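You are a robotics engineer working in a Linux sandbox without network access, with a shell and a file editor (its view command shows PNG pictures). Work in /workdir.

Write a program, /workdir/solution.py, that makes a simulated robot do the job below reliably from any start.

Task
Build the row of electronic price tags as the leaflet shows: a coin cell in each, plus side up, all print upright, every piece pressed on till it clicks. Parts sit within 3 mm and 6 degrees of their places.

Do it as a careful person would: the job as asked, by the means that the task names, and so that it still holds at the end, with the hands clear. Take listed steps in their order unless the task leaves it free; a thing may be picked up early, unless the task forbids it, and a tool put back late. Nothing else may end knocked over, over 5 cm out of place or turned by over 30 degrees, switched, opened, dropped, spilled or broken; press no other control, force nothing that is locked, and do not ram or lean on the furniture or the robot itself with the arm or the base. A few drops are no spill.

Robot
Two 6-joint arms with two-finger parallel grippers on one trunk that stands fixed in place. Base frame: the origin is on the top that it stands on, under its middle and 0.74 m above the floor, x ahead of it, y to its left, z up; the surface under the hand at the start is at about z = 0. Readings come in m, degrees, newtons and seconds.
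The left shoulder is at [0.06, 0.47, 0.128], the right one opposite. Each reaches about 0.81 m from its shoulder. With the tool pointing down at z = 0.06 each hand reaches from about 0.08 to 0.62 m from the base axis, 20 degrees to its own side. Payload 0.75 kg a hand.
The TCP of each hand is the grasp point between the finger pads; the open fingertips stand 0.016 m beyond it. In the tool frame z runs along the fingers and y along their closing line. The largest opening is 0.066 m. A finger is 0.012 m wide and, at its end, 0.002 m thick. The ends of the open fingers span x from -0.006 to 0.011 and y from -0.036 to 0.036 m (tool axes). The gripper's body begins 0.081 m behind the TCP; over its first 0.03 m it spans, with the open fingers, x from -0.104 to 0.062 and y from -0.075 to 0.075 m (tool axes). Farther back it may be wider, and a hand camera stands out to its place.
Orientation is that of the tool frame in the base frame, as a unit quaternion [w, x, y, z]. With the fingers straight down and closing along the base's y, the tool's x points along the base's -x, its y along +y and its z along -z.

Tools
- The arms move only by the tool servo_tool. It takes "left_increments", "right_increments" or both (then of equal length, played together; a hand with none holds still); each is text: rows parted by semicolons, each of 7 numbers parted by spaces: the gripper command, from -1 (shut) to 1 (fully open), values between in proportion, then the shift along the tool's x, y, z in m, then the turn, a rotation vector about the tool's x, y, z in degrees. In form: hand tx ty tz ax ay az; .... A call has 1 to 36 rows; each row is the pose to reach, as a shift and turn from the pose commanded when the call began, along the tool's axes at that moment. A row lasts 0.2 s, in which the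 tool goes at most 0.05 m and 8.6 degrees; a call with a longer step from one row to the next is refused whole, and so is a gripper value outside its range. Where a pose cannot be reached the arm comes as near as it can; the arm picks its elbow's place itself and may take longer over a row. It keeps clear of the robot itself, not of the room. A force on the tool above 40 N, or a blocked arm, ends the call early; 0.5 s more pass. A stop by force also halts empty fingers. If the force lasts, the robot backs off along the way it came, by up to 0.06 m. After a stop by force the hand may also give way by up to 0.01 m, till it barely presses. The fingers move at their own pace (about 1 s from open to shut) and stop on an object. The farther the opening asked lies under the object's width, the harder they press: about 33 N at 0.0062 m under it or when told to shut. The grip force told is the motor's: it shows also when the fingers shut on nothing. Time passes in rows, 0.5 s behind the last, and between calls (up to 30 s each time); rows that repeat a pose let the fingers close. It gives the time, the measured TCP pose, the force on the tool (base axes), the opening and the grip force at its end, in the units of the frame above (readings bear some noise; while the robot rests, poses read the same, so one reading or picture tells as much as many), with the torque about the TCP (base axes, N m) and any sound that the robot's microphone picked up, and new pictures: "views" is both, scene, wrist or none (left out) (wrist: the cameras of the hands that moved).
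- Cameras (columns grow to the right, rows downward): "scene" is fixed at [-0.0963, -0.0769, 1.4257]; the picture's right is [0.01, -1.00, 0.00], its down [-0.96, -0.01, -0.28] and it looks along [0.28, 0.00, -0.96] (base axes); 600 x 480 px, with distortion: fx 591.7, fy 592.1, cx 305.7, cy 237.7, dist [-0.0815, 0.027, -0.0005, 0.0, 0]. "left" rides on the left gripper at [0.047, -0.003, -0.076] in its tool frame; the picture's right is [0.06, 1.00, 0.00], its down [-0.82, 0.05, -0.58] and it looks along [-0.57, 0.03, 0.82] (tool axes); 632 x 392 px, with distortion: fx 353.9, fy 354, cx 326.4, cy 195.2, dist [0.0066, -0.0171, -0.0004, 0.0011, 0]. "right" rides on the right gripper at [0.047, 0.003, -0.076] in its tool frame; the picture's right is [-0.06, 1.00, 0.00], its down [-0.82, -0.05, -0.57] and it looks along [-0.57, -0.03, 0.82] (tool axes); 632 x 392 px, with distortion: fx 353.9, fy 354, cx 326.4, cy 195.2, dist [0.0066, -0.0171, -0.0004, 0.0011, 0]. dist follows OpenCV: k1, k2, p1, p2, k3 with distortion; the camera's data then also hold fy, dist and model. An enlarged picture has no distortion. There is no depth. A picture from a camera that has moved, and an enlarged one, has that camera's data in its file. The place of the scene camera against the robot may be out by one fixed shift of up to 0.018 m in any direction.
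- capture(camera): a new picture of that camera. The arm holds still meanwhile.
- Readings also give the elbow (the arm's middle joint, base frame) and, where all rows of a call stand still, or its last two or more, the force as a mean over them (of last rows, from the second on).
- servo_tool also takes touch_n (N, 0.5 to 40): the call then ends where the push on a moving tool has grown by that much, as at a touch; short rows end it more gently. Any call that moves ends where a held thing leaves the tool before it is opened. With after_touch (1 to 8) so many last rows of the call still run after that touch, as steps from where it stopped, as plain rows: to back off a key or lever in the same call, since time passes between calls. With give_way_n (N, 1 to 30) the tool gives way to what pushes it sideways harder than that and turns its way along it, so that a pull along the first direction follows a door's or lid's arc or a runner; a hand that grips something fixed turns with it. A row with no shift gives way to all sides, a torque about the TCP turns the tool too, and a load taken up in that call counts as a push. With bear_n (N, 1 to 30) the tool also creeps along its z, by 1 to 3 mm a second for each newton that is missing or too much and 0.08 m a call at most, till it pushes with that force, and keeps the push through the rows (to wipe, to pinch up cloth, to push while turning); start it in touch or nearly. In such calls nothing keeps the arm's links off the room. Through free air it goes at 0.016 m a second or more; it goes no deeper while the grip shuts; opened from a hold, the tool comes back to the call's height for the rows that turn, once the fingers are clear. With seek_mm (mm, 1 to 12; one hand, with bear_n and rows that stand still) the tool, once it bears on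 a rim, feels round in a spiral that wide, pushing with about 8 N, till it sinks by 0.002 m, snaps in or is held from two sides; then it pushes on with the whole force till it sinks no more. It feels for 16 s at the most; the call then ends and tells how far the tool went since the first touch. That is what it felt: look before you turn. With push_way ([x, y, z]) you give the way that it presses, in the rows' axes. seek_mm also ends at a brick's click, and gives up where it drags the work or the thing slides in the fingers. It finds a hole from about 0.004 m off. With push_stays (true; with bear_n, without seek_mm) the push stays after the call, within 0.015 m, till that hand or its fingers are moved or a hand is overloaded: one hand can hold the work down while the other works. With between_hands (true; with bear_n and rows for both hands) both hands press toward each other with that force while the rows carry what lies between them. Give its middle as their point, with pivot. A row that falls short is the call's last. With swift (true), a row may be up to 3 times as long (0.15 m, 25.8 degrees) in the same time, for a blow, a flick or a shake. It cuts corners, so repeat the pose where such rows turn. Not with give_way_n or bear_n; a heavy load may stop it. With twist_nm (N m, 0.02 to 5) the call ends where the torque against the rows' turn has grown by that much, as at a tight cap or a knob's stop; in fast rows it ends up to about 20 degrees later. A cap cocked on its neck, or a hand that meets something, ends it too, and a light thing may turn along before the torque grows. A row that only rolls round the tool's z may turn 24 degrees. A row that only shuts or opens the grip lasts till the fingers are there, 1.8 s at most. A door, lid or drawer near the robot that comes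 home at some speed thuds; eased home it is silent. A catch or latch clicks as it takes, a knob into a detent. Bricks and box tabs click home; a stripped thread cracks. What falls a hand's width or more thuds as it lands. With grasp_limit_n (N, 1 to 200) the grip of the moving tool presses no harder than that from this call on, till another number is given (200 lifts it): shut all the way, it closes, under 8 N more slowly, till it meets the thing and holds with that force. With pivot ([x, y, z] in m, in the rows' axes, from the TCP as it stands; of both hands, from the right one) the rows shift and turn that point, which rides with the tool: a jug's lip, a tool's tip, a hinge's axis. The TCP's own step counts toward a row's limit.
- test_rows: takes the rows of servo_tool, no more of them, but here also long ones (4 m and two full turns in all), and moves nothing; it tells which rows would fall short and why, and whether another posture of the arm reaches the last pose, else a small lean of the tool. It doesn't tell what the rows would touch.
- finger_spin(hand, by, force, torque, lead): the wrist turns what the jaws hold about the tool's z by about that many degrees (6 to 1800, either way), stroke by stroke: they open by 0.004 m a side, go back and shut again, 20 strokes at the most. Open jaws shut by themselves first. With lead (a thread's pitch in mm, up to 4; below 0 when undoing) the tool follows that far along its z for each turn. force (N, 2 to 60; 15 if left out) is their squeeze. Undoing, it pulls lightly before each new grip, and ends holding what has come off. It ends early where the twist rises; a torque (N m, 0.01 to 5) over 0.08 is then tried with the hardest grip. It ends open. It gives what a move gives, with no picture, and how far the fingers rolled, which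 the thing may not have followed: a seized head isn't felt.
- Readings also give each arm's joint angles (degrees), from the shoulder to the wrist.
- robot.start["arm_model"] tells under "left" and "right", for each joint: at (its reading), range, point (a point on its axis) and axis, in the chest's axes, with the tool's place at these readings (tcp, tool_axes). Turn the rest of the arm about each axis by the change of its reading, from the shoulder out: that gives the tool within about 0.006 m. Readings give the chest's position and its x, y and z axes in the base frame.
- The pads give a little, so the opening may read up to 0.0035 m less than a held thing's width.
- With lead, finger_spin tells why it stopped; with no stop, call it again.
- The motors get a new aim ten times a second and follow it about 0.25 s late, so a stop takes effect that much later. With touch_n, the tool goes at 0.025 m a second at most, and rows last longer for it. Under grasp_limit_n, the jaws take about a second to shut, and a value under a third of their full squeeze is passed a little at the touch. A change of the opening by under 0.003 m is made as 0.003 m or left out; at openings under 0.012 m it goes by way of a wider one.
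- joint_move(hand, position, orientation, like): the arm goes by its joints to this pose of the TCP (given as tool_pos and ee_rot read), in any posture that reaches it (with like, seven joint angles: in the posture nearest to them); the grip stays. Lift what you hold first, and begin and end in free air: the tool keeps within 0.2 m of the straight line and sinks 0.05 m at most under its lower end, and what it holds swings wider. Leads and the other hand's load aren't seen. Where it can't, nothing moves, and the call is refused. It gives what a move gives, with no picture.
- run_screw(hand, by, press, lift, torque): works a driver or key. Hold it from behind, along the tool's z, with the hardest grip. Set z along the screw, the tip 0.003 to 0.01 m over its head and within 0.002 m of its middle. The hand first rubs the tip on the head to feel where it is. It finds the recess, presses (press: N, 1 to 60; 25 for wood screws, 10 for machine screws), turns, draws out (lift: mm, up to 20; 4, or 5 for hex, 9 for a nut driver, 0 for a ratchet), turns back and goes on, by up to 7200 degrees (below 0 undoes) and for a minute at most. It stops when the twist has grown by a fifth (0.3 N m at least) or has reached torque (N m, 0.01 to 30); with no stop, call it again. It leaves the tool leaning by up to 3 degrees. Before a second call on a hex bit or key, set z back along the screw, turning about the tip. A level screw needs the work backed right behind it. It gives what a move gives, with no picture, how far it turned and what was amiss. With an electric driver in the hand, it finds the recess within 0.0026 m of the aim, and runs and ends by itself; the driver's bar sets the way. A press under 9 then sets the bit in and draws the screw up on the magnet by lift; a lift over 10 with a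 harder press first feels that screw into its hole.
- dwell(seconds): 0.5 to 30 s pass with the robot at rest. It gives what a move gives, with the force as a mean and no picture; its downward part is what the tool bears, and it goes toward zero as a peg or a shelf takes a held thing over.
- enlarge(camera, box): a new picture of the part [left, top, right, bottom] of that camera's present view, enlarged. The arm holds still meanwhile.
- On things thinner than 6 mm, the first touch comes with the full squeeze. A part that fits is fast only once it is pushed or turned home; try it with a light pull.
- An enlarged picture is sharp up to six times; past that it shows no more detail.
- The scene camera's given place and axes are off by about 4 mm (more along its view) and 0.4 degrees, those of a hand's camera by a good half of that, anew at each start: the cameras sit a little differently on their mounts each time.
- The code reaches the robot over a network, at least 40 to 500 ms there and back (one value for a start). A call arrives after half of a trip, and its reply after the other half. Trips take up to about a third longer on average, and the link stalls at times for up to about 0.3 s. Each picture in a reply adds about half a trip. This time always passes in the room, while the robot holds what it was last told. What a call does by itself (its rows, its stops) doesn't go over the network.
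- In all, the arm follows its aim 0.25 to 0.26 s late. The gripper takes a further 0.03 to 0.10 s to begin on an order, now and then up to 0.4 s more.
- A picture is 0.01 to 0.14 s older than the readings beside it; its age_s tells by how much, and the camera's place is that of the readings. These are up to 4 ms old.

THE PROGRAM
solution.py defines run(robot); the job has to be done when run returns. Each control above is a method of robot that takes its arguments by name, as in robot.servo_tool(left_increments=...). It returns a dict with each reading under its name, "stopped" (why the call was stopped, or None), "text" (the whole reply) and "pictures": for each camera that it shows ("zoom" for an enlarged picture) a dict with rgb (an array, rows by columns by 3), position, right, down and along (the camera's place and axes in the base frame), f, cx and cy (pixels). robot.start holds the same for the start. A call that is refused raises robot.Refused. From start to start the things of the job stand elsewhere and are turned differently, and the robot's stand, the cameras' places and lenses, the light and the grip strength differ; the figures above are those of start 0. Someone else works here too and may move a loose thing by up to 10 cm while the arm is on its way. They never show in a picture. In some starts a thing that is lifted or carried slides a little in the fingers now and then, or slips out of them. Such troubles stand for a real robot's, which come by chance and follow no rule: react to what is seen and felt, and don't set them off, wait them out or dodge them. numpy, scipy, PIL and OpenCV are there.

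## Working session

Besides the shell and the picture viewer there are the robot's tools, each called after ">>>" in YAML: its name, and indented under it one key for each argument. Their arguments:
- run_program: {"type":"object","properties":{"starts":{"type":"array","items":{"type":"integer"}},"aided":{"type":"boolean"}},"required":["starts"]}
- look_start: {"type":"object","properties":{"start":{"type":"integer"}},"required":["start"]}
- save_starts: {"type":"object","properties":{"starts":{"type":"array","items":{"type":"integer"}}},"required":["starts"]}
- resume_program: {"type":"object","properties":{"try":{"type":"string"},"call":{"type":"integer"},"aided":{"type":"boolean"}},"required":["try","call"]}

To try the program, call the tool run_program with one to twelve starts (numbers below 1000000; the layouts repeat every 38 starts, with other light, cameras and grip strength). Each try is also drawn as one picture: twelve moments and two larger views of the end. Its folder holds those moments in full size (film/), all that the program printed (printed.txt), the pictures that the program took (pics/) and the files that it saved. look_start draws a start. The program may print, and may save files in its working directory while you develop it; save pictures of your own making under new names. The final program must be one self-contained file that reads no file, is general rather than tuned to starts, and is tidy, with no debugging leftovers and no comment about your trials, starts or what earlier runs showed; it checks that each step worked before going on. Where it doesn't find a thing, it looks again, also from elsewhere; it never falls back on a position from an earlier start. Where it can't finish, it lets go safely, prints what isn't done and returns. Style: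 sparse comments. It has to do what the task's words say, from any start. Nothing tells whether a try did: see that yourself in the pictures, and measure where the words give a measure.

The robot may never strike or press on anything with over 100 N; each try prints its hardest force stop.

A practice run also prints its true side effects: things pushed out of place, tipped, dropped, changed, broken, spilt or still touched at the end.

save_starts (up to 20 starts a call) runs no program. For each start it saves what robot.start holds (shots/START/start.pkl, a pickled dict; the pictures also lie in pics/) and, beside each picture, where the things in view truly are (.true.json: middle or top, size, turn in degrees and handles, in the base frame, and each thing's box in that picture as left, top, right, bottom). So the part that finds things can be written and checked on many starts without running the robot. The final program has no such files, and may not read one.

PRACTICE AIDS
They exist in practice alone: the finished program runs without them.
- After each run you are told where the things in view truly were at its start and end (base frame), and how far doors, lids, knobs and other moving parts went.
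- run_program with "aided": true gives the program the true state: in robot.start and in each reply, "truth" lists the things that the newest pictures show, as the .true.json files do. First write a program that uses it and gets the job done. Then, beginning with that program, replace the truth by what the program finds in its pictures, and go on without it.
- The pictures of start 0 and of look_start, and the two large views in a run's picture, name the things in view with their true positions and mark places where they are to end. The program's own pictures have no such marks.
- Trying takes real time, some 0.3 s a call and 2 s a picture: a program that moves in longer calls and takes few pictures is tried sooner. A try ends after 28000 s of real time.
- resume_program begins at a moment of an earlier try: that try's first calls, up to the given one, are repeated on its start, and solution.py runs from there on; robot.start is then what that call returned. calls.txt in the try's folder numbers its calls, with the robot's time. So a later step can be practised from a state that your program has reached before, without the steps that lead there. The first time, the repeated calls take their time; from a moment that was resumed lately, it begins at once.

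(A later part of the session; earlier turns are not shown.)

```bash
cd /workdir/dev; python3 sm.py 27; cat t33.py; for d in ../runs/027*; do cat $d/printed.txt | head -3; done
```

```text
027_start11 719 calls: 
  35 LOSE back [0.257 0.129 0.001] 
  38 M notthere 63:ba 3/1/1 91:ba 3/1/1 R 151:ba 5/1/4 R 200:ba 3/1/2 238:ce 5/1/0 (-0.6 -0.2 0 y 0 t 0) 268:ce 3/1/0 (0.2 -0.8 0 y 0 t 0) 335:ce 5/6/0 (-0.8 0.3 0 y 3 t 0) R 445:ce 5/1/0 (-0.9 -0.5 2 y -16 t 2) 468:re 3/1/1 497:gr 3/1/2 
  506 LOSE black [ 0.224 -0.346 0.001] 533:bl 3/1/3 R 586:or 4/2/2 612:fl 3/1/2 
  619 LOSE stop [ 0.128 -0.017 -0.001] 
  623 M notthere 647:st 3/1/4 R 717:st 3/3/13
027_start12 622 calls: 59:ba 3/1/2 89:ba 3/1/3 119:ba 3/1/3 R 172:ba 4/1/1 
  242 located stand [0.112 0.025 0. ] 0.86 274:ce 5/1/0 (-0.1 -1.1 0 y 1 t 0) 301:ce 3/1/0 (-0.0 -0.4 0 y 1 t 0) 341:ce 3/3/0 (1.0 0.6 0 y 2 t 0) 
  344 LOSE cell [0.112 0. 0.014] 
  357 M notthere 389:ce 5/1/0 (0.0 1.3 0 y 1 t 0) 416:gr 4/1/3 447:re 5/1/2 R 494:bl 3/1/3 R 538:or 3/1/3 564:fl 3/1/3 593:st 4/1/2 620:st 3/1/3
027_start13 545 calls: 65:ba 4/1/2 96:ba 4/1/1 R 148:ba 4/1/3 R 205:ba 5/1/1 240:ce 3/2/0 (-0.9 0.7 0 y -1 t 0) 267:ce 3/1/0 (0.2 0.6 0 y 0 t 0) 294:ce 3/1/0 (-1.1 -0.3 0 y 0 t 0) 328:ce 5/1/0 (-0.2 -0.3 0 y 0 t 0) 352:re 3/1/2 382:bl 3/1/2 407:gr 3/1/2 R 456:or 4/1/4 493:fl 6/1/4 518:st 3/1/3 543:st 3/1/1
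027_start19 556 calls: 60:ba 3/1/3 91:ba 4/1/1 R 145:ba 3/1/1 R 198:ba 4/1/3 236:ce 4/2/0 (0.6 0.7 3 y 6 t 3) 264:ce 3/1/0 (0.9 -0.4 1 y 1 t 3) 300:ce 4/2/0 (-0.4 -0.4 2 y 1 t 3) 331:ce 4/1/0 (-0.1 0.3 3 y -1 t 3) 371:bl 3/2/8 397:re 3/1/3 429:or 5/1/2 R 475:gr 3/1/3 502:fl 3/1/3 526:st 3/1/1 554:st 3/1/4
027_start20 763 calls: 69:ba 6/1/3 97:ba 3/1/1 
  192 M a back part didn't go home 228:ba 3/1/2 260:ba 5/1/2 290:ce 3/1/0 (-0.3 -1.3 0 y 0 t 0) 323:ce 5/1/0 (-0.2 0.2 0 y 0 t 0) 357:ce 5/1/0 (0.3 0.6 0 y 1 t 0) 385:ce 3/1/0 (0.0 1.1 0 y 0 t 0) 422:bl 5/1/2 
  535 M a red part didn't go home 569:re 4/1/2 R 616:or 4/1/2 R 661:gr 3/1/2 R 711:fl 4/1/1 734:st 3/1/1 761:st 3/1/3
027_start22 717 calls: 61:ba 4/1/1 R 117:ba 5/1/1 R 
  125 LOSE back [ 0.159 0.266 -0.002] 
  130 M notthere R R 182:ba 4/1/1 R R 237:ba 4/1/2 273:ce 3/2/0 (-0.9 0.3 1 y -1 t 4) 306:ce 3/1/0 (0.0 0.6 1 y 0 t 4) R 342:ce 4/2/0 (-1.1 0.6 1 y -2 t 4) R 432:ce 3/7/0 (-0.1 -0.1 1 y -4 t 4) 464:bl 4/2/1 R 499:re 5/1/3 R 531:gr 3/2/2 R 581:or 4/1/2 R R 626:fl 3/1/2 662:st 3/2/6 R 715:st 3/1/2
from lib import *
"""cells in holders: changes of yaw by truth"""
for run in sys.argv[1:]:
  last={};o=[]
  for s in steps('../runs/'+run):
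    tr=s['r'].get('truth',[]);R=[t for t in tr if t['name']=='tag rail']
    if not R or 'state' not in s:continue
    B=trueT(R[0]);B=B@HALF_TURN if B[1,0]>0 else B
    held=[t[1][:3,3] for t in s['state']['things'] if t[2]]
    for t in tr:
        p=apply(inv(B),t['centre'])/MM
        if t['name']!='coin cell' or any(norm(h-t['centre'])<.02 for h in held) or abs(p[1])>25:continue
        k=np.argmin([abs(p[0]-x) for _,x,_ in STEPS[1]]);d=p[:2]-(STEPS[1][k][1],0);y=round(wrap(t['yaw']*DEG-yaw_of(B))/DEG)
        if k not in last or abs(y-last[k][0])>2 or norm(d-last[k][1])>2.6:o.append('%d:#%d y%d%s'%(s['n'],k,y,'' if norm(d)<2.5 else ' OUT%s'%d.round()));last[k]=y,d
  print(run,' | '.join(o))
```

```bash
cd /workdir/dev; python3 t33.py $(ls ../runs | grep ^027); grep -h CHECK ../runs/027*/log.txt | awk '{printf "%s%s%s%s ",$5,$6,$7,$8}'; echo; sed -n '/^ *10[0-9] /,/^ *19[3-9] /p' ../runs/027_start20/log.txt | grep -E 'PLAN|miss|down|push|hover|MISHAP|!!' | cut -c1-170 | head -90
```

```text
027_start11 238:#3 y0 | 268:#2 y0 | 335:#0 y3 | 397:#1 y-12 OUT[2. 4.] | 429:#1 y-19 OUT[4. 2.] | 437:#1 y-26 OUT[4. 0.] | 445:#3 y3 | 445:#2 y3 | 445:#0 y-1 | 445:#1 y-16 | 502:#1 y-25 | 577:#2 y-1 | 577:#1 y-47 | 580:#0 y9 | 583:#1 y-50 | 609:#2 y14 | 609:#0 y-10 | 609:#1 y-54 | 642:#3 y-1 | 642:#2 y4 | 711:#2 y7 | 711:#1 y-50
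027_start12 274:#0 y1 | 301:#1 y1 | 341:#2 y2 | 389:#3 y1 | 444:#0 y10 | 444:#1 y-11 | 444:#3 y16 | 452:#2 y16 | 560:#0 y15 | 560:#1 y-1 | 560:#2 y9 | 560:#3 y7 | 590:#2 y5
027_start13 240:#2 y-1 | 267:#3 y0 | 294:#1 y0 | 328:#0 y0 | 401:#0 y3 | 401:#2 y-17 | 401:#3 y3 | 412:#1 y-28 | 451:#2 y-21 | 462:#0 y-11 | 541:#0 y-16
027_start19 236:#3 y6 | 264:#0 y1 | 300:#1 y1 | 331:#2 y-1 | 360:#0 y-3 | 360:#1 y-2 | 360:#3 y23 | 360:#2 y21 | 426:#1 y11 | 426:#2 y8 | 435:#0 y1 | 498:#1 y34 | 498:#2 y-14 | 524:#0 y5 | 524:#3 y26 | 524:#2 y-6 | 549:#1 y17 | 549:#3 y23 | 549:#2 y-11
027_start20 290:#0 y0 | 323:#1 y0 | 357:#3 y1 | 385:#2 y0 | 419:#2 y-5 | 427:#3 y-28 | 468:#0 y-13 | 468:#1 y3 | 468:#3 y-25 | 492:#1 y-16 | 495:#2 y-2 | 498:#0 y-7 | 498:#1 y-4 | 498:#3 y-8 | 507:#1 y-12 | 507:#3 y-13 | 513:#3 y-7 | 519:#0 y-17 | 519:#1 y-9 | 519:#3 y-2 | 574:#2 y2
027_start22 273:#3 y-1 | 306:#2 y0 | 342:#1 y-2 | 432:#0 y-4 | 462:#0 y0 | 469:#3 y2 | 495:#3 y8 | 495:#0 y-9 | 504:#2 y-3 | 578:#1 y-13 | 587:#0 y-31 | 659:#3 y5 | 659:#1 y-26 | 712:#2 y-10 | 712:#1 y-23
None None None None [-0.30.1] [-0.3-0.] [0.20.4] [0.10.4] None None None None [0.60.4] [0.3-0.1] [0.10.5] [-0.5-0.1] None None None None [-0.30.1] [0.2-0.4] [0.40.4] [-0.1-0.1] None None None None [0.50.4] [-0.0.4] [-0.10.3] [0.50.9] [-0.6-0.1] None None None None [0.80.4] [0.70.1] [0.70.4] [0.60.6] [0.10.6] [0.10.5] [-0.10.6] None None None None [0.20.9] [-0.10.6] [-0.10.4] [-0.20.6] 
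 102  268 p36 pick miss back [ 2.1 -1.2 48.4] 1
 104  271 p37 pick miss back [ 1.   0.5 18.1] 0
 110  280 p39 pick miss back [ 0.1  0.4 -0.3] 0
 119  295 p42 hover [0. 0.] [0. 0.]
 120  295 p43   miss back [-0.2  2.4  8.7 -0.  -0.2  0.3] True True true -0.1 3.0 9 yaw 0 tilt 0
 122  299 p43 hover [0. 0.] [0. 0.]
 123  299 p44   miss back [-0.1  0.6  3.4 -0.2  0.7  0.1] True True true -2.0 0.9 3 yaw 0 tilt 1
 126  304 p45   miss back [-2.2  0.3  1.4  0.4  0.2  0.2] False True true -3.0 -0.1 0 yaw 0 tilt 2
 126  304 p45 down 1 0.35
 127  307 p45 push 15 [0.02, -1.5, 17.78] 0 [ 0.4 -0.3 -0.3 -0.5  0.7  0.5]
 128  310 p45 push 20 [-1.52, -1.3, 20.46] 0 [ 0.6 -0.9 -0.5 -0.8  1.1  0.9]
 129  312 p45 push 25 [6.95, -9.58, 27.12] 0 [ 2.4 -0.9 -0.8 -1.1  1.8  1. ]
 130  314 p45 push 30 [1.89, -5.52, 32.24] 0 [ 2.4 -1.1 -0.8 -1.4  2.3  1.1]
 133  320 p45 hover [0. 0.] [-1.1  0.2]
 134  320 p46   miss back [ 0.5  0.1  7.9 -0.8  1.6  0.2] True True true 1.0 0.0 7 yaw 0 tilt 2
 137  326 p47   miss back [-3.4  0.5  1.   0.3 -0.4  0.5] True True true 1.0 0.0 1 yaw 0 tilt 0
 137  326 p47 down 2 0.01
 139  331 p47 hover [0. 0.] [-2.2  0.4]
 140  331 p48   miss back [ 3.2  0.7  9.4  0.3 -0.2  0. ] True True true 5.0 1.2 9 yaw -1 tilt 0
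 143  336 p49   miss back [ 2.8 -0.1  0.9  0.  -0.2  0.3] False True true 4.1 -0.9 0 yaw -1 tilt 2
 143  336 p49 down 3 0.01
 145  340 p49 hover [0. 0.] [-1.1  0.4]
 146  340 p50   miss back [ 1.  -0.5  6.7 -0.2  0.  -0.1] False True true 2.1 -0.9 6 yaw -1 tilt 3
 149  346 p51   miss back [ 1.6  0.1  1.1  0.4 -1.8 -0.2] True True true -0.9 -0.1 0 yaw 0 tilt 2
 149  346 p51 down 4 0.02
 151  350 p51 hover [0. 0.] [-0.2  0.4]
 152  350 p52   miss back [-2.3  2.   7.8  0.1 -0.4  0.2] True True true -2.1 2.9 8 yaw 1 tilt 0
 155  356 p53   miss back [-0.9  0.5  1.4  0.2  0.   0.1] True True true 0.0 1.0 1 yaw 1 tilt 0
 155  356 p53 down 5 0.01
 157  360 p53 hover [0. 0.] [-0.7  0.7]
 158  360 p54   miss back [-0.8 -0.7  4.8 -0.2  0.2  0.4] True True true 0.1 -1.0 5 yaw 1 tilt 0
 161  365 p55   miss back [-0.6  0.1  1.1 -0.   0.2  0.1] True True true 0.1 -0.0 1 yaw 0 tilt 0
 161  365 p55 down 6 0.06
 163  369 p55 hover [0.2 0. ] [-1.1  0.7]
 164  369 p56   miss back [ 2.4 -0.2  9.9  0.  -0.2 -0.1] True True true 2.1 0.1 11 yaw 0 tilt 0
 167  374 p57   miss back [-0.1  0.2  1.   0.3 -0.   0.2] True True true 0.0 1.0 1 yaw 0 tilt 0
 167  374 p57 down 7 0.16
 169  378 p57 hover [0.5 0. ] [-1.2  0.8]
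 170  378 p58   miss back [ 1.6  1.3  2.8  0.  -0.3  0.5] True True true 2.0 2.1 3 yaw 0 tilt 0
 173  383 p59   miss back [ 1.8 -0.3  0.8  0.3 -0.2  0.2] True True true -0.9 -0.1 1 yaw 0 tilt 0
 173  383 p59 down 8 0.03
 175  388 p59 hover [0.5 0. ] [-0.5  0.7]
 176  388 p60   miss back [ 0.1 -0.1  6.8 -0.1  0.   0.1] True True true 0.1 -1.0 7 yaw 0 tilt 0
 179  393 p61   miss back [2.  0.5 0.9 0.2 0.2 0.2] True True true 0.1 -0.0 1 yaw 0 tilt 0
 179  393 p61 down 9 0.0
 181  397 p61 hover [0.2 0. ] [0.3 1. ]
 182  397 p62   miss back [ 0.9 -0.3  6.8 -0.   0.4  0.1] True True true -0.9 -0.1 7 yaw 0 tilt 0
 185  402 p63   miss back [ 3.3  2.8  3.7  0.9 -0.5  0.7] True True true 5.0 2.3 3 yaw 1 tilt 0
 185  402 p63 down 10 0.0
 187  406 p63 hover [0.2 0. ] [1.4 2.1]
 188  406 p64   miss back [-0.9 -3.2  4.8 -0.4  0.2  0.2] True True true 0.3 -3.0 4 yaw 0 tilt 1
 191  412 p65   miss back [-0.5 -3.3  2.7  0.1 -0.2 -0. ] True True true 0.3 -3.0 3 yaw 0 tilt 0
 191  412 p65 down 11 0.0
 192  414 p65 MISHAP a back part didn't go home
```

View /workdir/runs/027_start20/film.png

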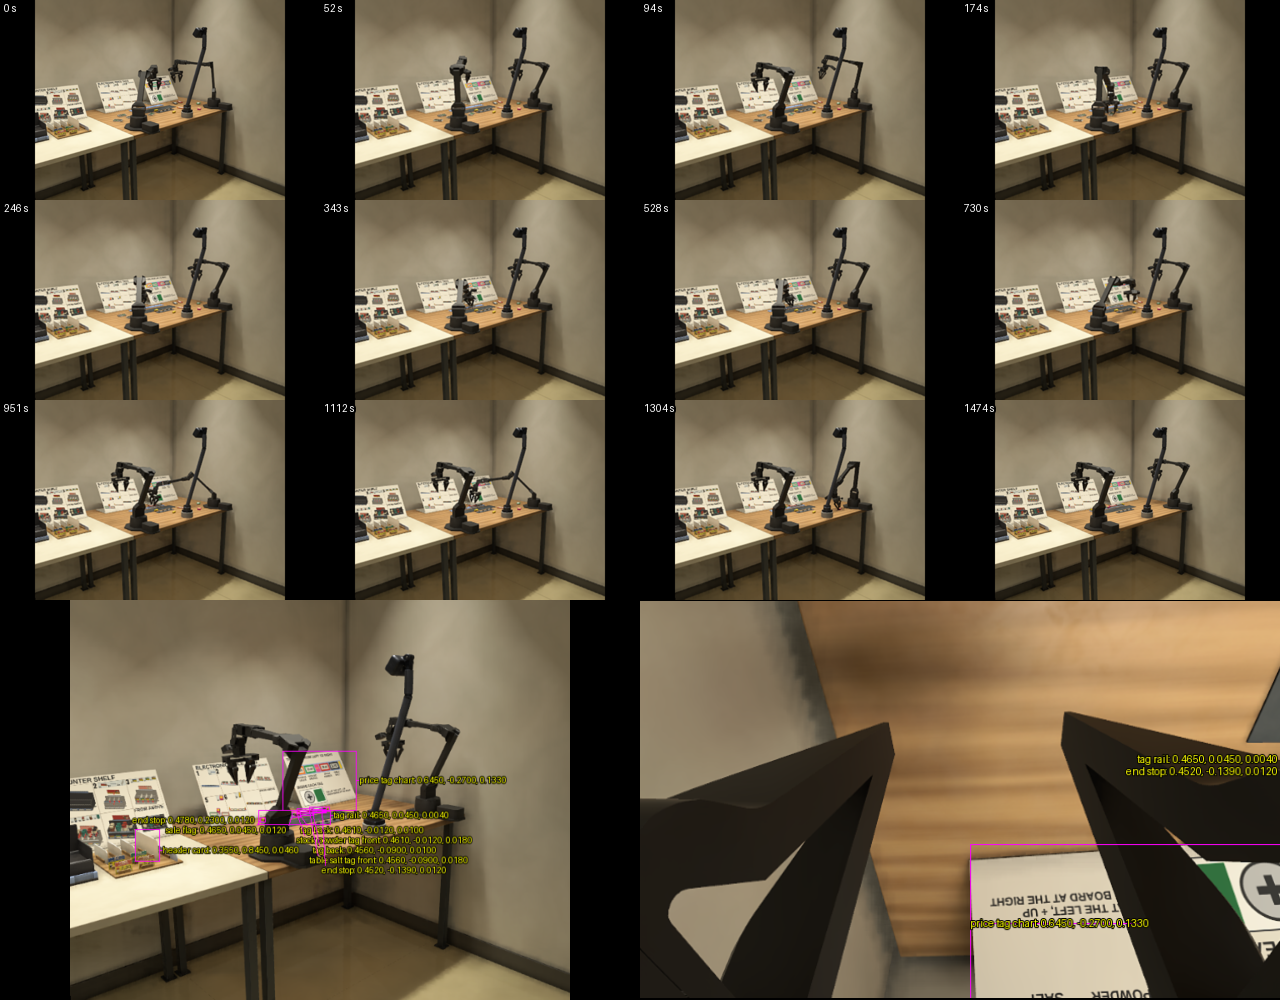

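>>> run_program:
  starts: [2,4,6,8,9,14,15,16,17,18,21,23]
  aided: true

```text
start 2: the program ran to its end; ended at 1012 s after 577 calls; force stops 0; side effects: none; picture: runs/028_start2/film.png
truly, at the start (base frame, m): tag rail middle [0.372, -0.082, 0.007], turned -91.0 degrees; coin cell middle [0.277, 0.057, 0.016], turned -94.0 degrees; coin cell middle [0.273, 0.007, 0.016], turned -94.0 degrees; coin cell middle [0.27, -0.042, 0.016], turned -94.0 degrees; coin cell middle [0.266, -0.092, 0.016], turned -94.0 degrees; end stop middle [0.172, -0.03, 0.008], turned 148.0 degrees; tag back middle [0.103, 0.165, 0.006], turned -65.0 degrees; noodle sauce tag front middle [0.145, -0.293, 0.005], turned -108.0 degrees; tag back middle [0.479, 0.339, 0.006], turned -88.0 degrees; pickled greens tag front middle [0.17, -0.166, 0.005], turned -90.0 degrees; sale flag middle [0.465, -0.06, 0.008], turned 53.0 degrees; tag back middle [0.351, 0.409, 0.006], turned -8.0 degrees; stock powder tag front middle [0.45, -0.229, 0.006], turned 162.0 degrees; tag back middle [0.223, 0.145, 0.006], turned -144.0 degrees; table salt tag front middle [0.222, -0.552, 0.005], turned -34.0 degrees; end stop middle [0.478, -0.37, 0.008], turned -175.0 degrees
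truly, at the end (base frame, m): tag rail middle [0.367, -0.083, 0.007], turned -90.0 degrees; end stop middle [0.366, -0.268, 0.015], turned -91.0 degrees; tag back middle [0.368, 0.052, 0.013], turned -90.0 degrees; noodle sauce tag front middle [0.368, 0.052, 0.021], turned -90.0 degrees; tag back middle [0.367, -0.218, 0.013], turned -90.0 degrees; pickled greens tag front middle [0.367, -0.026, 0.021], turned -90.0 degrees; sale flag middle [0.367, -0.083, 0.015], turned -91.0 degrees; tag back middle [0.367, -0.14, 0.013], turned -90.0 degrees; stock powder tag front middle [0.367, -0.14, 0.021], turned -90.0 degrees; tag back middle [0.367, -0.026, 0.013], turned -91.0 degrees; table salt tag front middle [0.367, -0.218, 0.021], turned -90.0 degrees; end stop middle [0.368, 0.102, 0.015], turned 90.0 degrees

start 4: the program ran to its end; ended at 939 s after 503 calls; force stops 0; side effects: none; picture: runs/028_start4/film.png
truly, at the start (base frame, m): tag rail middle [0.346, -0.031, 0.007], turned 89.0 degrees; coin cell middle [0.262, 0.07, 0.016], turned -92.0 degrees; coin cell middle [0.26, 0.02, 0.016], turned -92.0 degrees; coin cell middle [0.259, -0.03, 0.016], turned -92.0 degrees; coin cell middle [0.257, -0.08, 0.016], turned -92.0 degrees; end stop middle [0.228, 0.353, 0.008], turned 179.0 degrees; tag back middle [0.193, 0.195, 0.006], turned -86.0 degrees; noodle sauce tag front middle [0.428, -0.181, 0.006], turned -159.0 degrees; tag back middle [0.414, 0.318, 0.006], turned 116.0 degrees; pickled greens tag front middle [0.23, -0.279, 0.005], turned 6.0 degrees; sale flag middle [0.456, 0.003, 0.008], turned 39.0 degrees; tag back middle [0.261, 0.487, 0.006], turned -48.0 degrees; stock powder tag front middle [0.306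, -0.45, 0.005], turned 97.0 degrees; tag back middle [0.422, 0.183, 0.007], turned -71.0 degrees; table salt tag front middle [0.228, -0.171, 0.005], turned 98.0 degrees; end stop middle [0.422, -0.345, 0.008], turned -174.0 degrees
truly, at the end (base frame, m): tag rail middle [0.341, -0.033, 0.007], turned 90.0 degrees; end stop middle [0.342, 0.152, 0.015], turned 91.0 degrees; tag back middle [0.34, -0.09, 0.013], turned -91.0 degrees; noodle sauce tag front middle [0.342, 0.102, 0.021], turned -90.0 degrees; tag back middle [0.341, 0.024, 0.013], turned -90.0 degrees; pickled greens tag front middle [0.341, 0.024, 0.021], turned -90.0 degrees; sale flag middle [0.341, -0.033, 0.015], turned -91.0 degrees; tag back middle [0.34, -0.168, 0.013], turned -91.0 degrees; stock powder tag front middle [0.34, -0.09, 0.021], turned -91.0 degrees; tag back middle [0.342, 0.102, 0.013], turned -90.0 degrees; table salt tag front middle [0.34, -0.168, 0.021], turned -91.0 degrees; end stop middle [0.339, -0.218, 0.015], turned -91.0 degrees; header card middle [0.355, 0.845, 0.046], turned 0.0 degrees; price tag leaflet middle [0.618, 0.252, 0.133], turned -85.0 degrees; price tag chart middle [0.633, -0.236, 0.133], turned -91.0 degrees

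start 6: the program ran to its end; ended at 967 s after 543 calls; force stops 0; side effects: none; picture: runs/028_start6/film.png
truly, at the start (base frame, m): tag rail middle [0.369, -0.01, 0.007], turned -88.0 degrees; coin cell middle [0.244, -0.009, 0.016], turned -91.0 degrees; coin cell middle [0.243, -0.059, 0.016], turned -91.0 degrees; coin cell middle [0.241, -0.109, 0.016], turned -91.0 degrees; coin cell middle [0.24, -0.159, 0.016], turned -91.0 degrees; end stop middle [0.376, 0.295, 0.008], turned -78.0 degrees; tag back middle [0.039, 0.141, 0.006], turned -150.0 degrees; noodle sauce tag front middle [0.413, -0.298, 0.005], turned 115.0 degrees; tag back middle [0.222, 0.216, 0.006], turned -152.0 degrees; pickled greens tag front middle [0.102, -0.181, 0.005], turned 34.0 degrees; sale flag middle [0.292, -0.383, 0.008], turned 168.0 degrees; tag back middle [0.229, 0.096, 0.006], turned -45.0 degrees; stock powder tag front middle [0.412, -0.431, 0.005], turned 161.0 degrees; tag back middle [0.492, -0.001, 0.006], turned 83.0 degrees; table salt tag front middle [0.308, -0.465, 0.005], turned -148.0 degrees; end stop middle [0.497, -0.199, 0.008], turned 173.0 degrees
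truly, at the end (base frame, m): tag rail middle [0.361, -0.005, 0.007], turned -88.0 degrees; end stop middle [0.355, 0.18, 0.015], turned 92.0 degrees; tag back middle [0.359, 0.052, 0.013], turned -88.0 degrees; noodle sauce tag front middle [0.357, 0.13, 0.021], turned -89.0 degrees; tag back middle [0.357, 0.13, 0.013], turned -88.0 degrees; pickled greens tag front middle [0.359, 0.052, 0.021], turned -88.0 degrees; sale flag middle [0.361, -0.005, 0.015], turned -88.0 degrees; tag back middle [0.363, -0.062, 0.013], turned -89.0 degrees; stock powder tag front middle [0.363, -0.062, 0.021], turned -88.0 degrees; tag back middle [0.365, -0.14, 0.013], turned -88.0 degrees; table salt tag front middle [0.365, -0.14, 0.021], turned -88.0 degrees; end stop middle [0.367, -0.19, 0.015], turned 91.0 degrees; header card middle [0.355, 0.795, 0.046], turned 0.0 degrees; price tag chart middle [0.66, -0.304, 0.133], turned -89.0 degrees

start 8: the program ran to its end; ended at 1241 s after 554 calls; force stops 0; side effects: none; picture: runs/028_start8/film.png
truly, at the start (base frame, m): tag rail middle [0.348, 0.008, 0.007], turned -86.0 degrees; coin cell middle [0.226, 0.102, 0.016], turned -90.0 degrees; coin cell middle [0.226, 0.052, 0.016], turned -90.0 degrees; coin cell middle [0.226, 0.002, 0.016], turned -90.0 degrees; coin cell middle [0.227, -0.048, 0.016], turned -90.0 degrees; end stop middle [0.401, 0.363, 0.008], turned 29.0 degrees; tag back middle [0.033, 0.277, 0.006], turned -153.0 degrees; noodle sauce tag front middle [0.269, -0.308, 0.005], turned 85.0 degrees; tag back middle [0.178, 0.257, 0.006], turned 32.0 degrees; pickled greens tag front middle [0.305, -0.412, 0.005], turned -89.0 degrees; sale flag middle [0.425, -0.073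, 0.008], turned -18.0 degrees; tag back middle [0.421, 0.244, 0.006], turned -4.0 degrees; stock powder tag front middle [0.101, -0.075, 0.005], turned 114.0 degrees; tag back middle [0.288, 0.486, 0.006], turned 137.0 degrees; table salt tag front middle [0.387, -0.331, 0.005], turned -169.0 degrees; end stop middle [0.238, -0.113, 0.008], turned 50.0 degrees
truly, at the end (base frame, m): tag rail middle [0.338, 0.007, 0.007], turned -87.0 degrees; end stop middle [0.327, 0.192, 0.015], turned -87.0 degrees; tag back middle [0.346, -0.128, 0.013], turned -87.0 degrees; noodle sauce tag front middle [0.33, 0.142, 0.021], turned -87.0 degrees; tag back middle [0.33, 0.142, 0.013], turned -87.0 degrees; pickled greens tag front middle [0.335, 0.064, 0.021], turned -86.0 degrees; sale flag middle [0.338, 0.007, 0.015], turned -87.0 degrees; tag back middle [0.342, -0.05, 0.013], turned -87.0 degrees; stock powder tag front middle [0.342, -0.05, 0.021], turned -87.0 degrees; tag back middle [0.335, 0.064, 0.013], turned -87.0 degrees; table salt tag front middle [0.346, -0.128, 0.021], turned -86.0 degrees; end stop middle [0.349, -0.178, 0.015], turned -88.0 degrees; price tag leaflet middle [0.59, 0.265, 0.133], turned -95.0 degrees

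start 9: the program ran to its end; ended at 1228 s after 624 calls; force stops 0; side effects: none; picture: runs/028_start9/film.png
truly, at the start (base frame, m): tag rail middle [0.383, -0.019, 0.007], turned -88.0 degrees; coin cell middle [0.225, 0.135, 0.016], turned -82.0 degrees; coin cell middle [0.232, 0.086, 0.016], turned -82.0 degrees; coin cell middle [0.239, 0.036, 0.016], turned -82.0 degrees; coin cell middle [0.247, -0.013, 0.016], turned -82.0 degrees; end stop middle [0.315, 0.155, 0.01], turned -68.0 degrees; tag back middle [0.304, 0.299, 0.006], turned 173.0 degrees; noodle sauce tag front middle [0.207, -0.239, 0.005], turned -25.0 degrees; tag back middle [0.344, 0.459, 0.006], turned -73.0 degrees; pickled greens tag front middle [0.16, -0.1, 0.005], turned 22.0 degrees; sale flag middle [0.516, -0.022, 0.008], turned -12.0 degrees; tag back middle [0.462, 0.431, 0.006], turned 160.0 degrees; stock powder tag front middle [0.318, -0.238, 0.006], turned -103.0 degrees; tag back middle [0.455, 0.103, 0.007], turned 70.0 degrees; table salt tag front middle [0.106, -0.189, 0.005], turned -177.0 degrees; end stop middle [0.331, -0.023, 0.011], turned -11.0 degrees
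truly, at the end (base frame, m): tag rail middle [0.375, -0.018, 0.007], turned -91.0 degrees; end stop middle [0.377, 0.167, 0.015], turned -90.0 degrees; tag back middle [0.375, 0.039, 0.013], turned -90.0 degrees; noodle sauce tag front middle [0.376, 0.117, 0.021], turned -91.0 degrees; tag back middle [0.376, 0.117, 0.013], turned -91.0 degrees; pickled greens tag front middle [0.375, 0.039, 0.021], turned -90.0 degrees; sale flag middle [0.375, -0.018, 0.015], turned -91.0 degrees; tag back middle [0.374, -0.153, 0.013], turned -91.0 degrees; stock powder tag front middle [0.374, -0.075, 0.021], turned -91.0 degrees; tag back middle [0.374, -0.075, 0.013], turned -91.0 degrees; table salt tag front middle [0.374, -0.153, 0.021], turned -91.0 degrees; end stop middle [0.373, -0.203, 0.015], turned 88.0 degrees; price tag chart middle [0.621, -0.277, 0.133], turned -90.0 degrees; price tag leaflet middle [0.628, 0.232, 0.133], turned -93.0 degrees

start 14: the program ran to its end; ended at 885 s after 504 calls; force stops 0; side effects: none; picture: runs/028_start14/film.png
truly, at the start (base frame, m): tag rail middle [0.369, -0.167, 0.007], turned -92.0 degrees; coin cell middle [0.284, 0.041, 0.016], turned -92.0 degrees; coin cell middle [0.282, -0.009, 0.016], turned -92.0 degrees; coin cell middle [0.28, -0.059, 0.016], turned -92.0 degrees; coin cell middle [0.278, -0.109, 0.016], turned -92.0 degrees; end stop middle [0.364, 0.345, 0.008], turned 143.0 degrees; tag back middle [0.387, 0.238, 0.006], turned -132.0 degrees; noodle sauce tag front middle [0.251, -0.305, 0.005], turned 123.0 degrees; tag back middle [0.438, -0.03, 0.007], turned 83.0 degrees; pickled greens tag front middle [0.151, -0.06, 0.005], turned 104.0 degrees; sale flag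 middle [0.24, -0.176, 0.008], turned -88.0 degrees; tag back middle [0.171, 0.292, 0.006], turned 112.0 degrees; stock powder tag front middle [0.348, -0.426, 0.005], turned 139.0 degrees; tag back middle [0.479, 0.213, 0.006], turned -86.0 degrees; table salt tag front middle [0.388, -0.573, 0.005], turned -171.0 degrees; end stop middle [0.443, -0.359, 0.008], turned -14.0 degrees
truly, at the end (base frame, m): tag rail middle [0.371, -0.167, 0.007], turned -93.0 degrees; end stop middle [0.381, 0.018, 0.015], turned 86.0 degrees; tag back middle [0.379, -0.032, 0.013], turned -94.0 degrees; noodle sauce tag front middle [0.379, -0.032, 0.021], turned -93.0 degrees; tag back middle [0.374, -0.11, 0.013], turned -93.0 degrees; pickled greens tag front middle [0.374, -0.11, 0.021], turned -93.0 degrees; sale flag middle [0.371, -0.167, 0.015], turned -93.0 degrees; tag back middle [0.363, -0.302, 0.013], turned -93.0 degrees; stock powder tag front middle [0.367, -0.224, 0.021], turned -93.0 degrees; tag back middle [0.367, -0.224, 0.013], turned -93.0 degrees; table salt tag front middle [0.363, -0.302, 0.021], turned -93.0 degrees; end stop middle [0.36, -0.351, 0.015], turned 87.0 degrees; price tag chart middle [0.652, -0.308, 0.133], turned -87.0 degrees

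start 15: the program ran to its end; ended at 1408 s after 720 calls; force stops 0; side effects: none; picture: runs/028_start15/film.png
truly, at the start (base frame, m): tag rail middle [0.362, -0.065, 0.007], turned -84.0 degrees; coin cell middle [0.223, 0.103, 0.016], turned -89.0 degrees; coin cell middle [0.224, 0.053, 0.016], turned -89.0 degrees; coin cell middle [0.225, 0.003, 0.016], turned -89.0 degrees; coin cell middle [0.226, -0.047, 0.016], turned -89.0 degrees; end stop middle [0.278, 0.247, 0.008], turned -24.0 degrees; tag back middle [0.056, 0.11, 0.006], turned -141.0 degrees; noodle sauce tag front middle [0.113, -0.04, 0.005], turned -20.0 degrees; tag back middle [0.363, 0.28, 0.006], turned -97.0 degrees; pickled greens tag front middle [0.228, -0.257, 0.005], turned 160.0 degrees; sale flag middle [0.227, -0.136, 0.008], turned -70.0 degrees; tag back middle [0.426, 0.053, 0.007], turned 4.0 degrees; stock powder tag front middle [0.198, -0.537, 0.005], turned -55.0 degrees; tag back middle [0.286, 0.405, 0.006], turned -146.0 degrees; table salt tag front middle [0.288, -0.45, 0.005], turned 60.0 degrees; end stop middle [0.128, -0.244, 0.008], turned 68.0 degrees
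truly, at the end (base frame, m): tag rail middle [0.35, -0.075, 0.007], turned -86.0 degrees; end stop middle [0.336, 0.109, 0.015], turned 95.0 degrees; tag back middle [0.355, -0.132, 0.013], turned -86.0 degrees; noodle sauce tag front middle [0.34, 0.059, 0.021], turned -85.0 degrees; tag back middle [0.346, -0.019, 0.013], turned -86.0 degrees; pickled greens tag front middle [0.346, -0.019, 0.021], turned -86.0 degrees; sale flag middle [0.35, -0.075, 0.015], turned -85.0 degrees; tag back middle [0.361, -0.21, 0.013], turned -85.0 degrees; stock powder tag front middle [0.355, -0.132, 0.021], turned -85.0 degrees; tag back middle [0.34, 0.059, 0.013], turned -85.0 degrees; table salt tag front middle [0.361, -0.21, 0.021], turned -85.0 degrees; end stop middle [0.365, -0.26, 0.015], turned -86.0 degrees; price tag chart middle [0.579, -0.315, 0.133], turned -82.0 degrees

start 16: the program ran to its end; ended at 1184 s after 670 calls; force stops 0; side effects: none; picture: runs/028_start16/film.png
truly, at the start (base frame, m): tag rail middle [0.366, -0.043, 0.007], turned -88.0 degrees; coin cell middle [0.251, 0.025, 0.016], turned -95.0 degrees; coin cell middle [0.247, -0.025, 0.016], turned -95.0 degrees; coin cell middle [0.243, -0.075, 0.016], turned -95.0 degrees; coin cell middle [0.239, -0.125, 0.016], turned -95.0 degrees; end stop middle [0.416, 0.132, 0.01], turned -162.0 degrees; tag back middle [0.196, 0.302, 0.006], turned 48.0 degrees; noodle sauce tag front middle [0.408, -0.519, 0.005], turned 156.0 degrees; tag back middle [0.224, 0.14, 0.006], turned 170.0 degrees; pickled greens tag front middle [0.474, -0.234, 0.005], turned -60.0 degrees; sale flag middle [0.442, -0.399, 0.008], turned 83.0 degrees; tag back middle [0.389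, 0.274, 0.006], turned -140.0 degrees; stock powder tag front middle [0.176, -0.246, 0.005], turned -98.0 degrees; tag back middle [0.137, -0.054, 0.006], turned 92.0 degrees; table salt tag front middle [0.317, -0.383, 0.005], turned -106.0 degrees; end stop middle [0.489, -0.092, 0.008], turned 139.0 degrees
truly, at the end (base frame, m): tag rail middle [0.366, -0.05, 0.007], turned -88.0 degrees; end stop middle [0.361, 0.135, 0.015], turned -90.0 degrees; tag back middle [0.37, -0.185, 0.013], turned -88.0 degrees; noodle sauce tag front middle [0.362, 0.085, 0.021], turned -88.0 degrees; tag back middle [0.362, 0.085, 0.013], turned -89.0 degrees; pickled greens tag front middle [0.364, 0.007, 0.021], turned -88.0 degrees; sale flag middle [0.366, -0.05, 0.015], turned -88.0 degrees; tag back middle [0.364, 0.007, 0.013], turned -89.0 degrees; stock powder tag front middle [0.368, -0.107, 0.021], turned -88.0 degrees; tag back middle [0.368, -0.107, 0.013], turned -88.0 degrees; table salt tag front middle [0.37, -0.185, 0.021], turned -88.0 degrees; end stop middle [0.371, -0.235, 0.015], turned 93.0 degrees; price tag leaflet middle [0.565, 0.183, 0.133], turned -87.0 degrees; price tag chart middle [0.651, -0.297, 0.133], turned -87.0 degrees

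start 17: the program ran to its end; ended at 1204 s after 645 calls; force stops 0; side effects: none; picture: runs/028_start17/film.png
truly, at the start (base frame, m): tag rail middle [0.34, 0.0, 0.007], turned -90.0 degrees; coin cell middle [0.144, 0.11, 0.016], turned -58.0 degrees; coin cell middle [0.171, 0.068, 0.016], turned -58.0 degrees; coin cell middle [0.197, 0.025, 0.016], turned -58.0 degrees; coin cell middle [0.223, -0.017, 0.016], turned -58.0 degrees; end stop middle [0.428, 0.014, 0.008], turned 59.0 degrees; tag back middle [0.32, 0.395, 0.006], turned -110.0 degrees; noodle sauce tag front middle [0.105, -0.285, 0.005], turned -25.0 degrees; tag back middle [0.115, 0.272, 0.006], turned 157.0 degrees; pickled greens tag front middle [0.426, -0.275, 0.005], turned 13.0 degrees; sale flag middle [0.314, -0.442, 0.008], turned 92.0 degrees; tag back middle [0.416, 0.308, 0.006], turned -18.0 degrees; stock powder tag front middle [0.418, -0.169, 0.006], turned -54.0 degrees; tag back middle [0.236, 0.238, 0.006], turned 47.0 degrees; table salt tag front middle [0.119, -0.125, 0.005], turned 154.0 degrees; end stop middle [0.197, -0.402, 0.008], turned -150.0 degrees
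truly, at the end (base frame, m): tag rail middle [0.333, 0.017, 0.007], turned -91.0 degrees; end stop middle [0.336, 0.202, 0.015], turned -90.0 degrees; tag back middle [0.335, 0.152, 0.013], turned -91.0 degrees; noodle sauce tag front middle [0.335, 0.152, 0.021], turned -91.0 degrees; tag back middle [0.332, -0.04, 0.013], turned -91.0 degrees; pickled greens tag front middle [0.334, 0.074, 0.021], turned -91.0 degrees; sale flag middle [0.333, 0.017, 0.015], turned -91.0 degrees; tag back middle [0.331, -0.118, 0.013], turned -91.0 degrees; stock powder tag front middle [0.332, -0.04, 0.021], turned -90.0 degrees; tag back middle [0.334, 0.074, 0.013], turned -91.0 degrees; table salt tag front middle [0.331, -0.118, 0.021], turned -91.0 degrees; end stop middle [0.331, -0.168, 0.015], turned -92.0 degrees; price tag leaflet middle [0.581, 0.276, 0.133], turned -91.0 degrees

start 18: the program ran to its end; ended at 1124 s after 613 calls; force stops 0; side effects: none; picture: runs/028_start18/film.png
truly, at the start (base frame, m): tag rail middle [0.352, -0.008, 0.007], turned -90.0 degrees; coin cell middle [0.25, 0.064, 0.016], turned -93.0 degrees; coin cell middle [0.248, 0.014, 0.016], turned -93.0 degrees; coin cell middle [0.245, -0.036, 0.016], turned -93.0 degrees; coin cell middle [0.243, -0.086, 0.016], turned -93.0 degrees; end stop middle [0.058, 0.281, 0.008], turned 45.0 degrees; tag back middle [0.268, 0.35, 0.006], turned 83.0 degrees; noodle sauce tag front middle [0.128, -0.21, 0.005], turned -53.0 degrees; tag back middle [0.153, 0.179, 0.006], turned 159.0 degrees; pickled greens tag front middle [0.163, -0.005, 0.005], turned 130.0 degrees; sale flag middle [0.457, -0.113, 0.008], turned 101.0 degrees; tag back middle [0.412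, 0.326, 0.006], turned -167.0 degrees; stock powder tag front middle [0.324, -0.311, 0.005], turned 144.0 degrees; tag back middle [0.418, 0.161, 0.007], turned 73.0 degrees; table salt tag front middle [0.438, -0.369, 0.005], turned 157.0 degrees; end stop middle [0.415, 0.089, 0.01], turned -67.0 degrees
truly, at the end (base frame, m): tag rail middle [0.352, -0.006, 0.007], turned -91.0 degrees; end stop middle [0.354, 0.179, 0.015], turned 91.0 degrees; tag back middle [0.351, -0.063, 0.013], turned -91.0 degrees; noodle sauce tag front middle [0.354, 0.129, 0.021], turned -91.0 degrees; tag back middle [0.353, 0.051, 0.013], turned -91.0 degrees; pickled greens tag front middle [0.353, 0.051, 0.021], turned -91.0 degrees; sale flag middle [0.352, -0.006, 0.015], turned -90.0 degrees; tag back middle [0.354, 0.129, 0.013], turned -91.0 degrees; stock powder tag front middle [0.351, -0.063, 0.021], turned -91.0 degrees; tag back middle [0.35, -0.141, 0.013], turned -91.0 degrees; table salt tag front middle [0.35, -0.141, 0.021], turned -91.0 degrees; end stop middle [0.35, -0.191, 0.015], turned 88.0 degrees; price tag leaflet middle [0.587, 0.261, 0.133], turned -94.0 degrees

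start 21: the program ran to its end; ended at 1136 s after 620 calls; force stops 0; side effects: none; picture: runs/028_start21/film.png
truly, at the start (base frame, m): tag rail middle [0.34, 0.0, 0.007], turned -90.0 degrees; coin cell middle [0.208, 0.082, 0.016], turned -85.0 degrees; coin cell middle [0.212, 0.032, 0.016], turned -85.0 degrees; coin cell middle [0.216, -0.018, 0.016], turned -85.0 degrees; coin cell middle [0.22, -0.067, 0.016], turned -85.0 degrees; end stop middle [0.279, 0.063, 0.01], turned 146.0 degrees; tag back middle [0.412, 0.21, 0.007], turned 116.0 degrees; noodle sauce tag front middle [0.26, -0.217, 0.006], turned 155.0 degrees; tag back middle [0.189, 0.194, 0.006], turned 60.0 degrees; pickled greens tag front middle [0.332, -0.352, 0.005], turned 131.0 degrees; sale flag middle [0.455, -0.164, 0.008], turned -51.0 degrees; tag back middle [0.331, 0.298, 0.006], turned -115.0 degrees; stock powder tag front middle [0.227, -0.45, 0.005], turned -35.0 degrees; tag back middle [0.298, 0.429, 0.006], turned -160.0 degrees; table salt tag front middle [0.151, -0.323, 0.005], turned -158.0 degrees; end stop middle [0.161, -0.188, 0.008], turned 95.0 degrees
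truly, at the end (base frame, m): tag rail middle [0.331, -0.025, 0.007], turned -91.0 degrees; end stop middle [0.333, 0.16, 0.015], turned -92.0 degrees; tag back middle [0.329, -0.16, 0.013], turned -91.0 degrees; noodle sauce tag front middle [0.332, 0.11, 0.021], turned -90.0 degrees; tag back middle [0.332, 0.11, 0.013], turned -91.0 degrees; pickled greens tag front middle [0.331, 0.032, 0.021], turned -91.0 degrees; sale flag middle [0.331, -0.025, 0.015], turned -90.0 degrees; tag back middle [0.331, 0.032, 0.013], turned -90.0 degrees; stock powder tag front middle [0.33, -0.082, 0.021], turned -91.0 degrees; tag back middle [0.33, -0.082, 0.013], turned -91.0 degrees; table salt tag front middle [0.329, -0.16, 0.021], turned -91.0 degrees; end stop middle [0.329, -0.21, 0.015], turned -91.0 degrees; price tag leaflet middle [0.593, 0.262, 0.133], turned -93.0 degrees; price tag chart middle [0.61, -0.254, 0.133], turned -89.0 degrees

start 23: the program ran to its end; ended at 1066 s after 468 calls; force stops 0; side effects: none; picture: runs/028_start23/film.png
truly, at the start (base frame, m): tag rail middle [0.39, -0.05, 0.007], turned -90.0 degrees; coin cell middle [0.264, -0.046, 0.016], turned -93.0 degrees; coin cell middle [0.262, -0.096, 0.016], turned -93.0 degrees; coin cell middle [0.259, -0.146, 0.016], turned -93.0 degrees; coin cell middle [0.257, -0.196, 0.016], turned -93.0 degrees; end stop middle [0.273, 0.07, 0.008], turned 54.0 degrees; tag back middle [0.486, 0.344, 0.006], turned -79.0 degrees; noodle sauce tag front middle [0.482, -0.182, 0.005], turned -136.0 degrees; tag back middle [0.126, -0.004, 0.006], turned -135.0 degrees; pickled greens tag front middle [0.141, -0.32, 0.005], turned -153.0 degrees; sale flag middle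 [0.264, -0.369, 0.008], turned -18.0 degrees; tag back middle [0.385, 0.233, 0.006], turned 17.0 degrees; stock powder tag front middle [0.356, -0.495, 0.005], turned 15.0 degrees; tag back middle [0.49, 0.064, 0.006], turned -112.0 degrees; table salt tag front middle [0.468, -0.47, 0.005], turned 163.0 degrees; end stop middle [0.324, -0.088, 0.01], turned -47.0 degrees
truly, at the end (base frame, m): tag rail middle [0.389, -0.05, 0.007], turned -90.0 degrees; coin cell middle [0.39, -0.173, 0.013], turned -90.0 degrees; coin cell middle [0.39, -0.095, 0.013], turned -89.0 degrees; coin cell middle [0.308, -0.109, 0.011], turned -69.0 degrees; coin cell middle [0.389, 0.019, 0.013], turned -90.0 degrees; end stop middle [0.273, 0.07, 0.008], turned 54.0 degrees; tag back middle [0.388, 0.085, 0.013], turned -90.0 degrees; noodle sauce tag front middle [0.482, -0.182, 0.005], turned -136.0 degrees; tag back middle [0.39, -0.107, 0.013], turned -90.0 degrees; pickled greens tag front middle [0.141, -0.32, 0.005], turned -153.0 degrees; sale flag middle [0.264, -0.369, 0.008], turned -18.0 degrees; tag back middle [0.389, 0.007, 0.013], turned -89.0 degrees; stock powder tag front middle [0.356, -0.495, 0.005], turned 15.0 degrees; tag back middle [0.39, -0.185, 0.013], turned -90.0 degrees; table salt tag front middle [0.468, -0.47, 0.005], turned 163.0 degrees; end stop middle [0.324, -0.088, 0.01], turned -47.0 degrees
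Stopped: a part or the rail can't be found. Not fitted: cell, orange, green, red, black, flag, stop, stop
```

```bash
cd /workdir/dev; python3 sm.py 28 | sed -E 's/\([^)]*\)//g' | cut -c1-420
```

```text
028_start14 502 calls: 59:ba 5/1/1 90:ba 3/1/3 R 143:ba 3/1/3 R 
  172 LOSE back [0.12 0.04 0.001] 
  178 M notthere 206:ba 3/1/3 238:ce 4/1/0  265:ce 3/1/0  295:ce 4/1/0  322:ce 3/1/0  344:or 3/1/1 369:gr 3/1/2 393:re 3/1/1 419:bl 3/1/3 444:fl 3/1/2 473:st 4/1/3 500:st 3/1/3
028_start15 718 calls: 58:ba 3/1/1 86:ba 3/1/1 R 141:ba 3/1/2 R 202:ba 4/1/2 234:ce 4/1/0  261:ce 3/1/0  294:ce 5/1/0  328:ce 3/2/0  
  331 LOSE orange [ 0.112 -0.039 0.001] 
  334 M notthere 358:gr 3/1/2 388:bl 4/1/1 421:or 5/1/3 453:re 5/1/2 479:fl 3/1/3 
  564 M a stop part didn't go home 600:st 4/1/3 
  685 M a stop part didn't go home 716:st 3/1/1
028_start16 668 calls: 62:ba 4/1/3 93:ba 3/1/3 128:ba 5/1/2 R 183:ba 4/1/2 212:ce 3/1/0  242:ce 4/1/0  275:ce 5/1/0  R 335:ce 4/1/0  367:re 5/1/1 392:bl 3/1/2 421:gr 4/1/3 447:or 3/1/1 473:fl 4/1/1 
  571 M a stop part didn't go home 619:st 5/2/6 666:st 4/3/7
028_start17 643 calls: 
  37 LOSE back [0.238 0.239 0.001] 
  41 M notthere 66:ba 3/1/1 95:ba 3/1/2 127:ba 4/1/2 R 181:ba 4/1/1 216:ce 5/1/0  246:ce 4/1/0  286:ce 3/3/0  325:ce 5/2/0  350:bl 3/1/3 379:re 4/1/3 R 425:gr 3/1/2 R 472:or 3/1/3 497:fl 3/1/1 523:st 4/1/1 
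  610 M a stop part didn't go home 641:st 3/1/1
028_start18 611 calls: 63:ba 4/1/3 92:ba 3/1/3 124:ba 4/1/2 R 178:ba 3/1/2 207:ce 3/1/0  246:ce 7/1/0  283:ce 6/1/0  316:ce 5/1/0  343:gr 4/1/3 375:re 5/1/2 400:bl 3/1/1 R 447:or 4/1/3 481:fl 4/1/1 552:st 4/5/14 R 609:st 3/2/7
028_start2 575 calls: 60:ba 3/1/3 91:ba 3/1/4 R 147:ba 4/1/2 
  157 LOSE back [0.431 0.335 0.002] R 208:ba 3/1/2 267:ce 5/5/0  297:ce 4/1/0  324:ce 3/1/0  352:ce 3/1/0  377:gr 3/1/3 401:re 3/1/1 425:bl 3/1/1 R 473:or 4/1/3 498:fl 3/1/1 527:st 4/1/3 R 573:st 3/1/3
028_start21 618 calls: 60:ba 3/1/3 89:ba 3/1/2 119:ba 3/1/3 R 166:ba 3/1/1 195:ce 3/1/0  222:ce 3/1/0  253:ce 4/1/0  289:ce 6/1/0  312:gr 3/1/1 
  439 M a red part didn't go home 476:re 5/1/2 500:bl 3/1/1 535:or 6/1/2 564:fl 4/1/3 590:st 3/1/3 616:st 3/1/2
028_start23 467 calls: 57:ba 3/1/1 89:ba 4/1/1 121:ba 4/1/2 R 173:ba 3/1/2 202:ce 3/1/0  229:ce 3/1/0  
  244 !! row 5 : the held thing left the tool; the com 
  244 M the part slipped 
  247 LOSE cell [ 0.366 -0.057 0.048] 285:ce 4/1/0  R 
  288 LOSE cell [ 0.392 -0.098 0.01 ] 
  301 M notthere
028_start4 501 calls: 56:ba 3/1/3 88:ba 3/1/2 121:ba 4/1/3 R 168:ba 3/1/1 197:ce 3/1/0  227:ce 3/1/0  273:ce 5/3/0  303:ce 4/1/0  327:re 3/1/2 353:bl 3/1/3 383:gr 4/1/4 413:or 4/1/2 446:fl 4/2/2 472:st 4/1/1 499:st 3/1/3
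028_start6 541 calls: 59:ba 3/1/2 89:ba 3/1/3 121:ba 4/1/1 R 177:ba 4/1/3 206:ce 3/1/0  233:ce 3/1/0  277:ce 5/1/0  R 338:ce 7/1/0  362:re 3/1/2 387:bl 3/1/2 411:gr 3/1/1 R 462:or 4/1/3 489:fl 3/1/2 514:st 3/1/1 539:st 3/1/1
028_start8 552 calls: 
  62 located rail [0.348 0.008 0. ] 0.8 88:ba 3/1/2 117:ba 3/1/2 148:ba 3/1/3 R 197:ba 3/1/3 229:ce 4/1/0  262:ce 5/1/0  299:ce 6/1/0  329:ce 4/1/0  355:re 4/1/1 385:bl 4/1/4 415:gr 3/1/1 R 470:or 4/1/3 495:fl 3/1/1 520:st 3/1/3 550:st 4/1/3
028_start9 622 calls: 
  37 LOSE back [0.303 0.299 0.002] 
  45 M notthere 72:ba 3/1/3 102:ba 3/1/3 133:ba 5/1/2 R 193:ba 3/1/3 222:ce 3/1/0  249:ce 3/1/0  277:ce 3/1/0  307:ce 4/1/0  334:re 4/1/2 358:bl 3/1/1 383:gr 3/1/2 R 434:or 4/1/3 R 479:fl 3/1/3 
  556 M a stop part didn't go home 591:st 4/1/2 620:st 3/1/3
```

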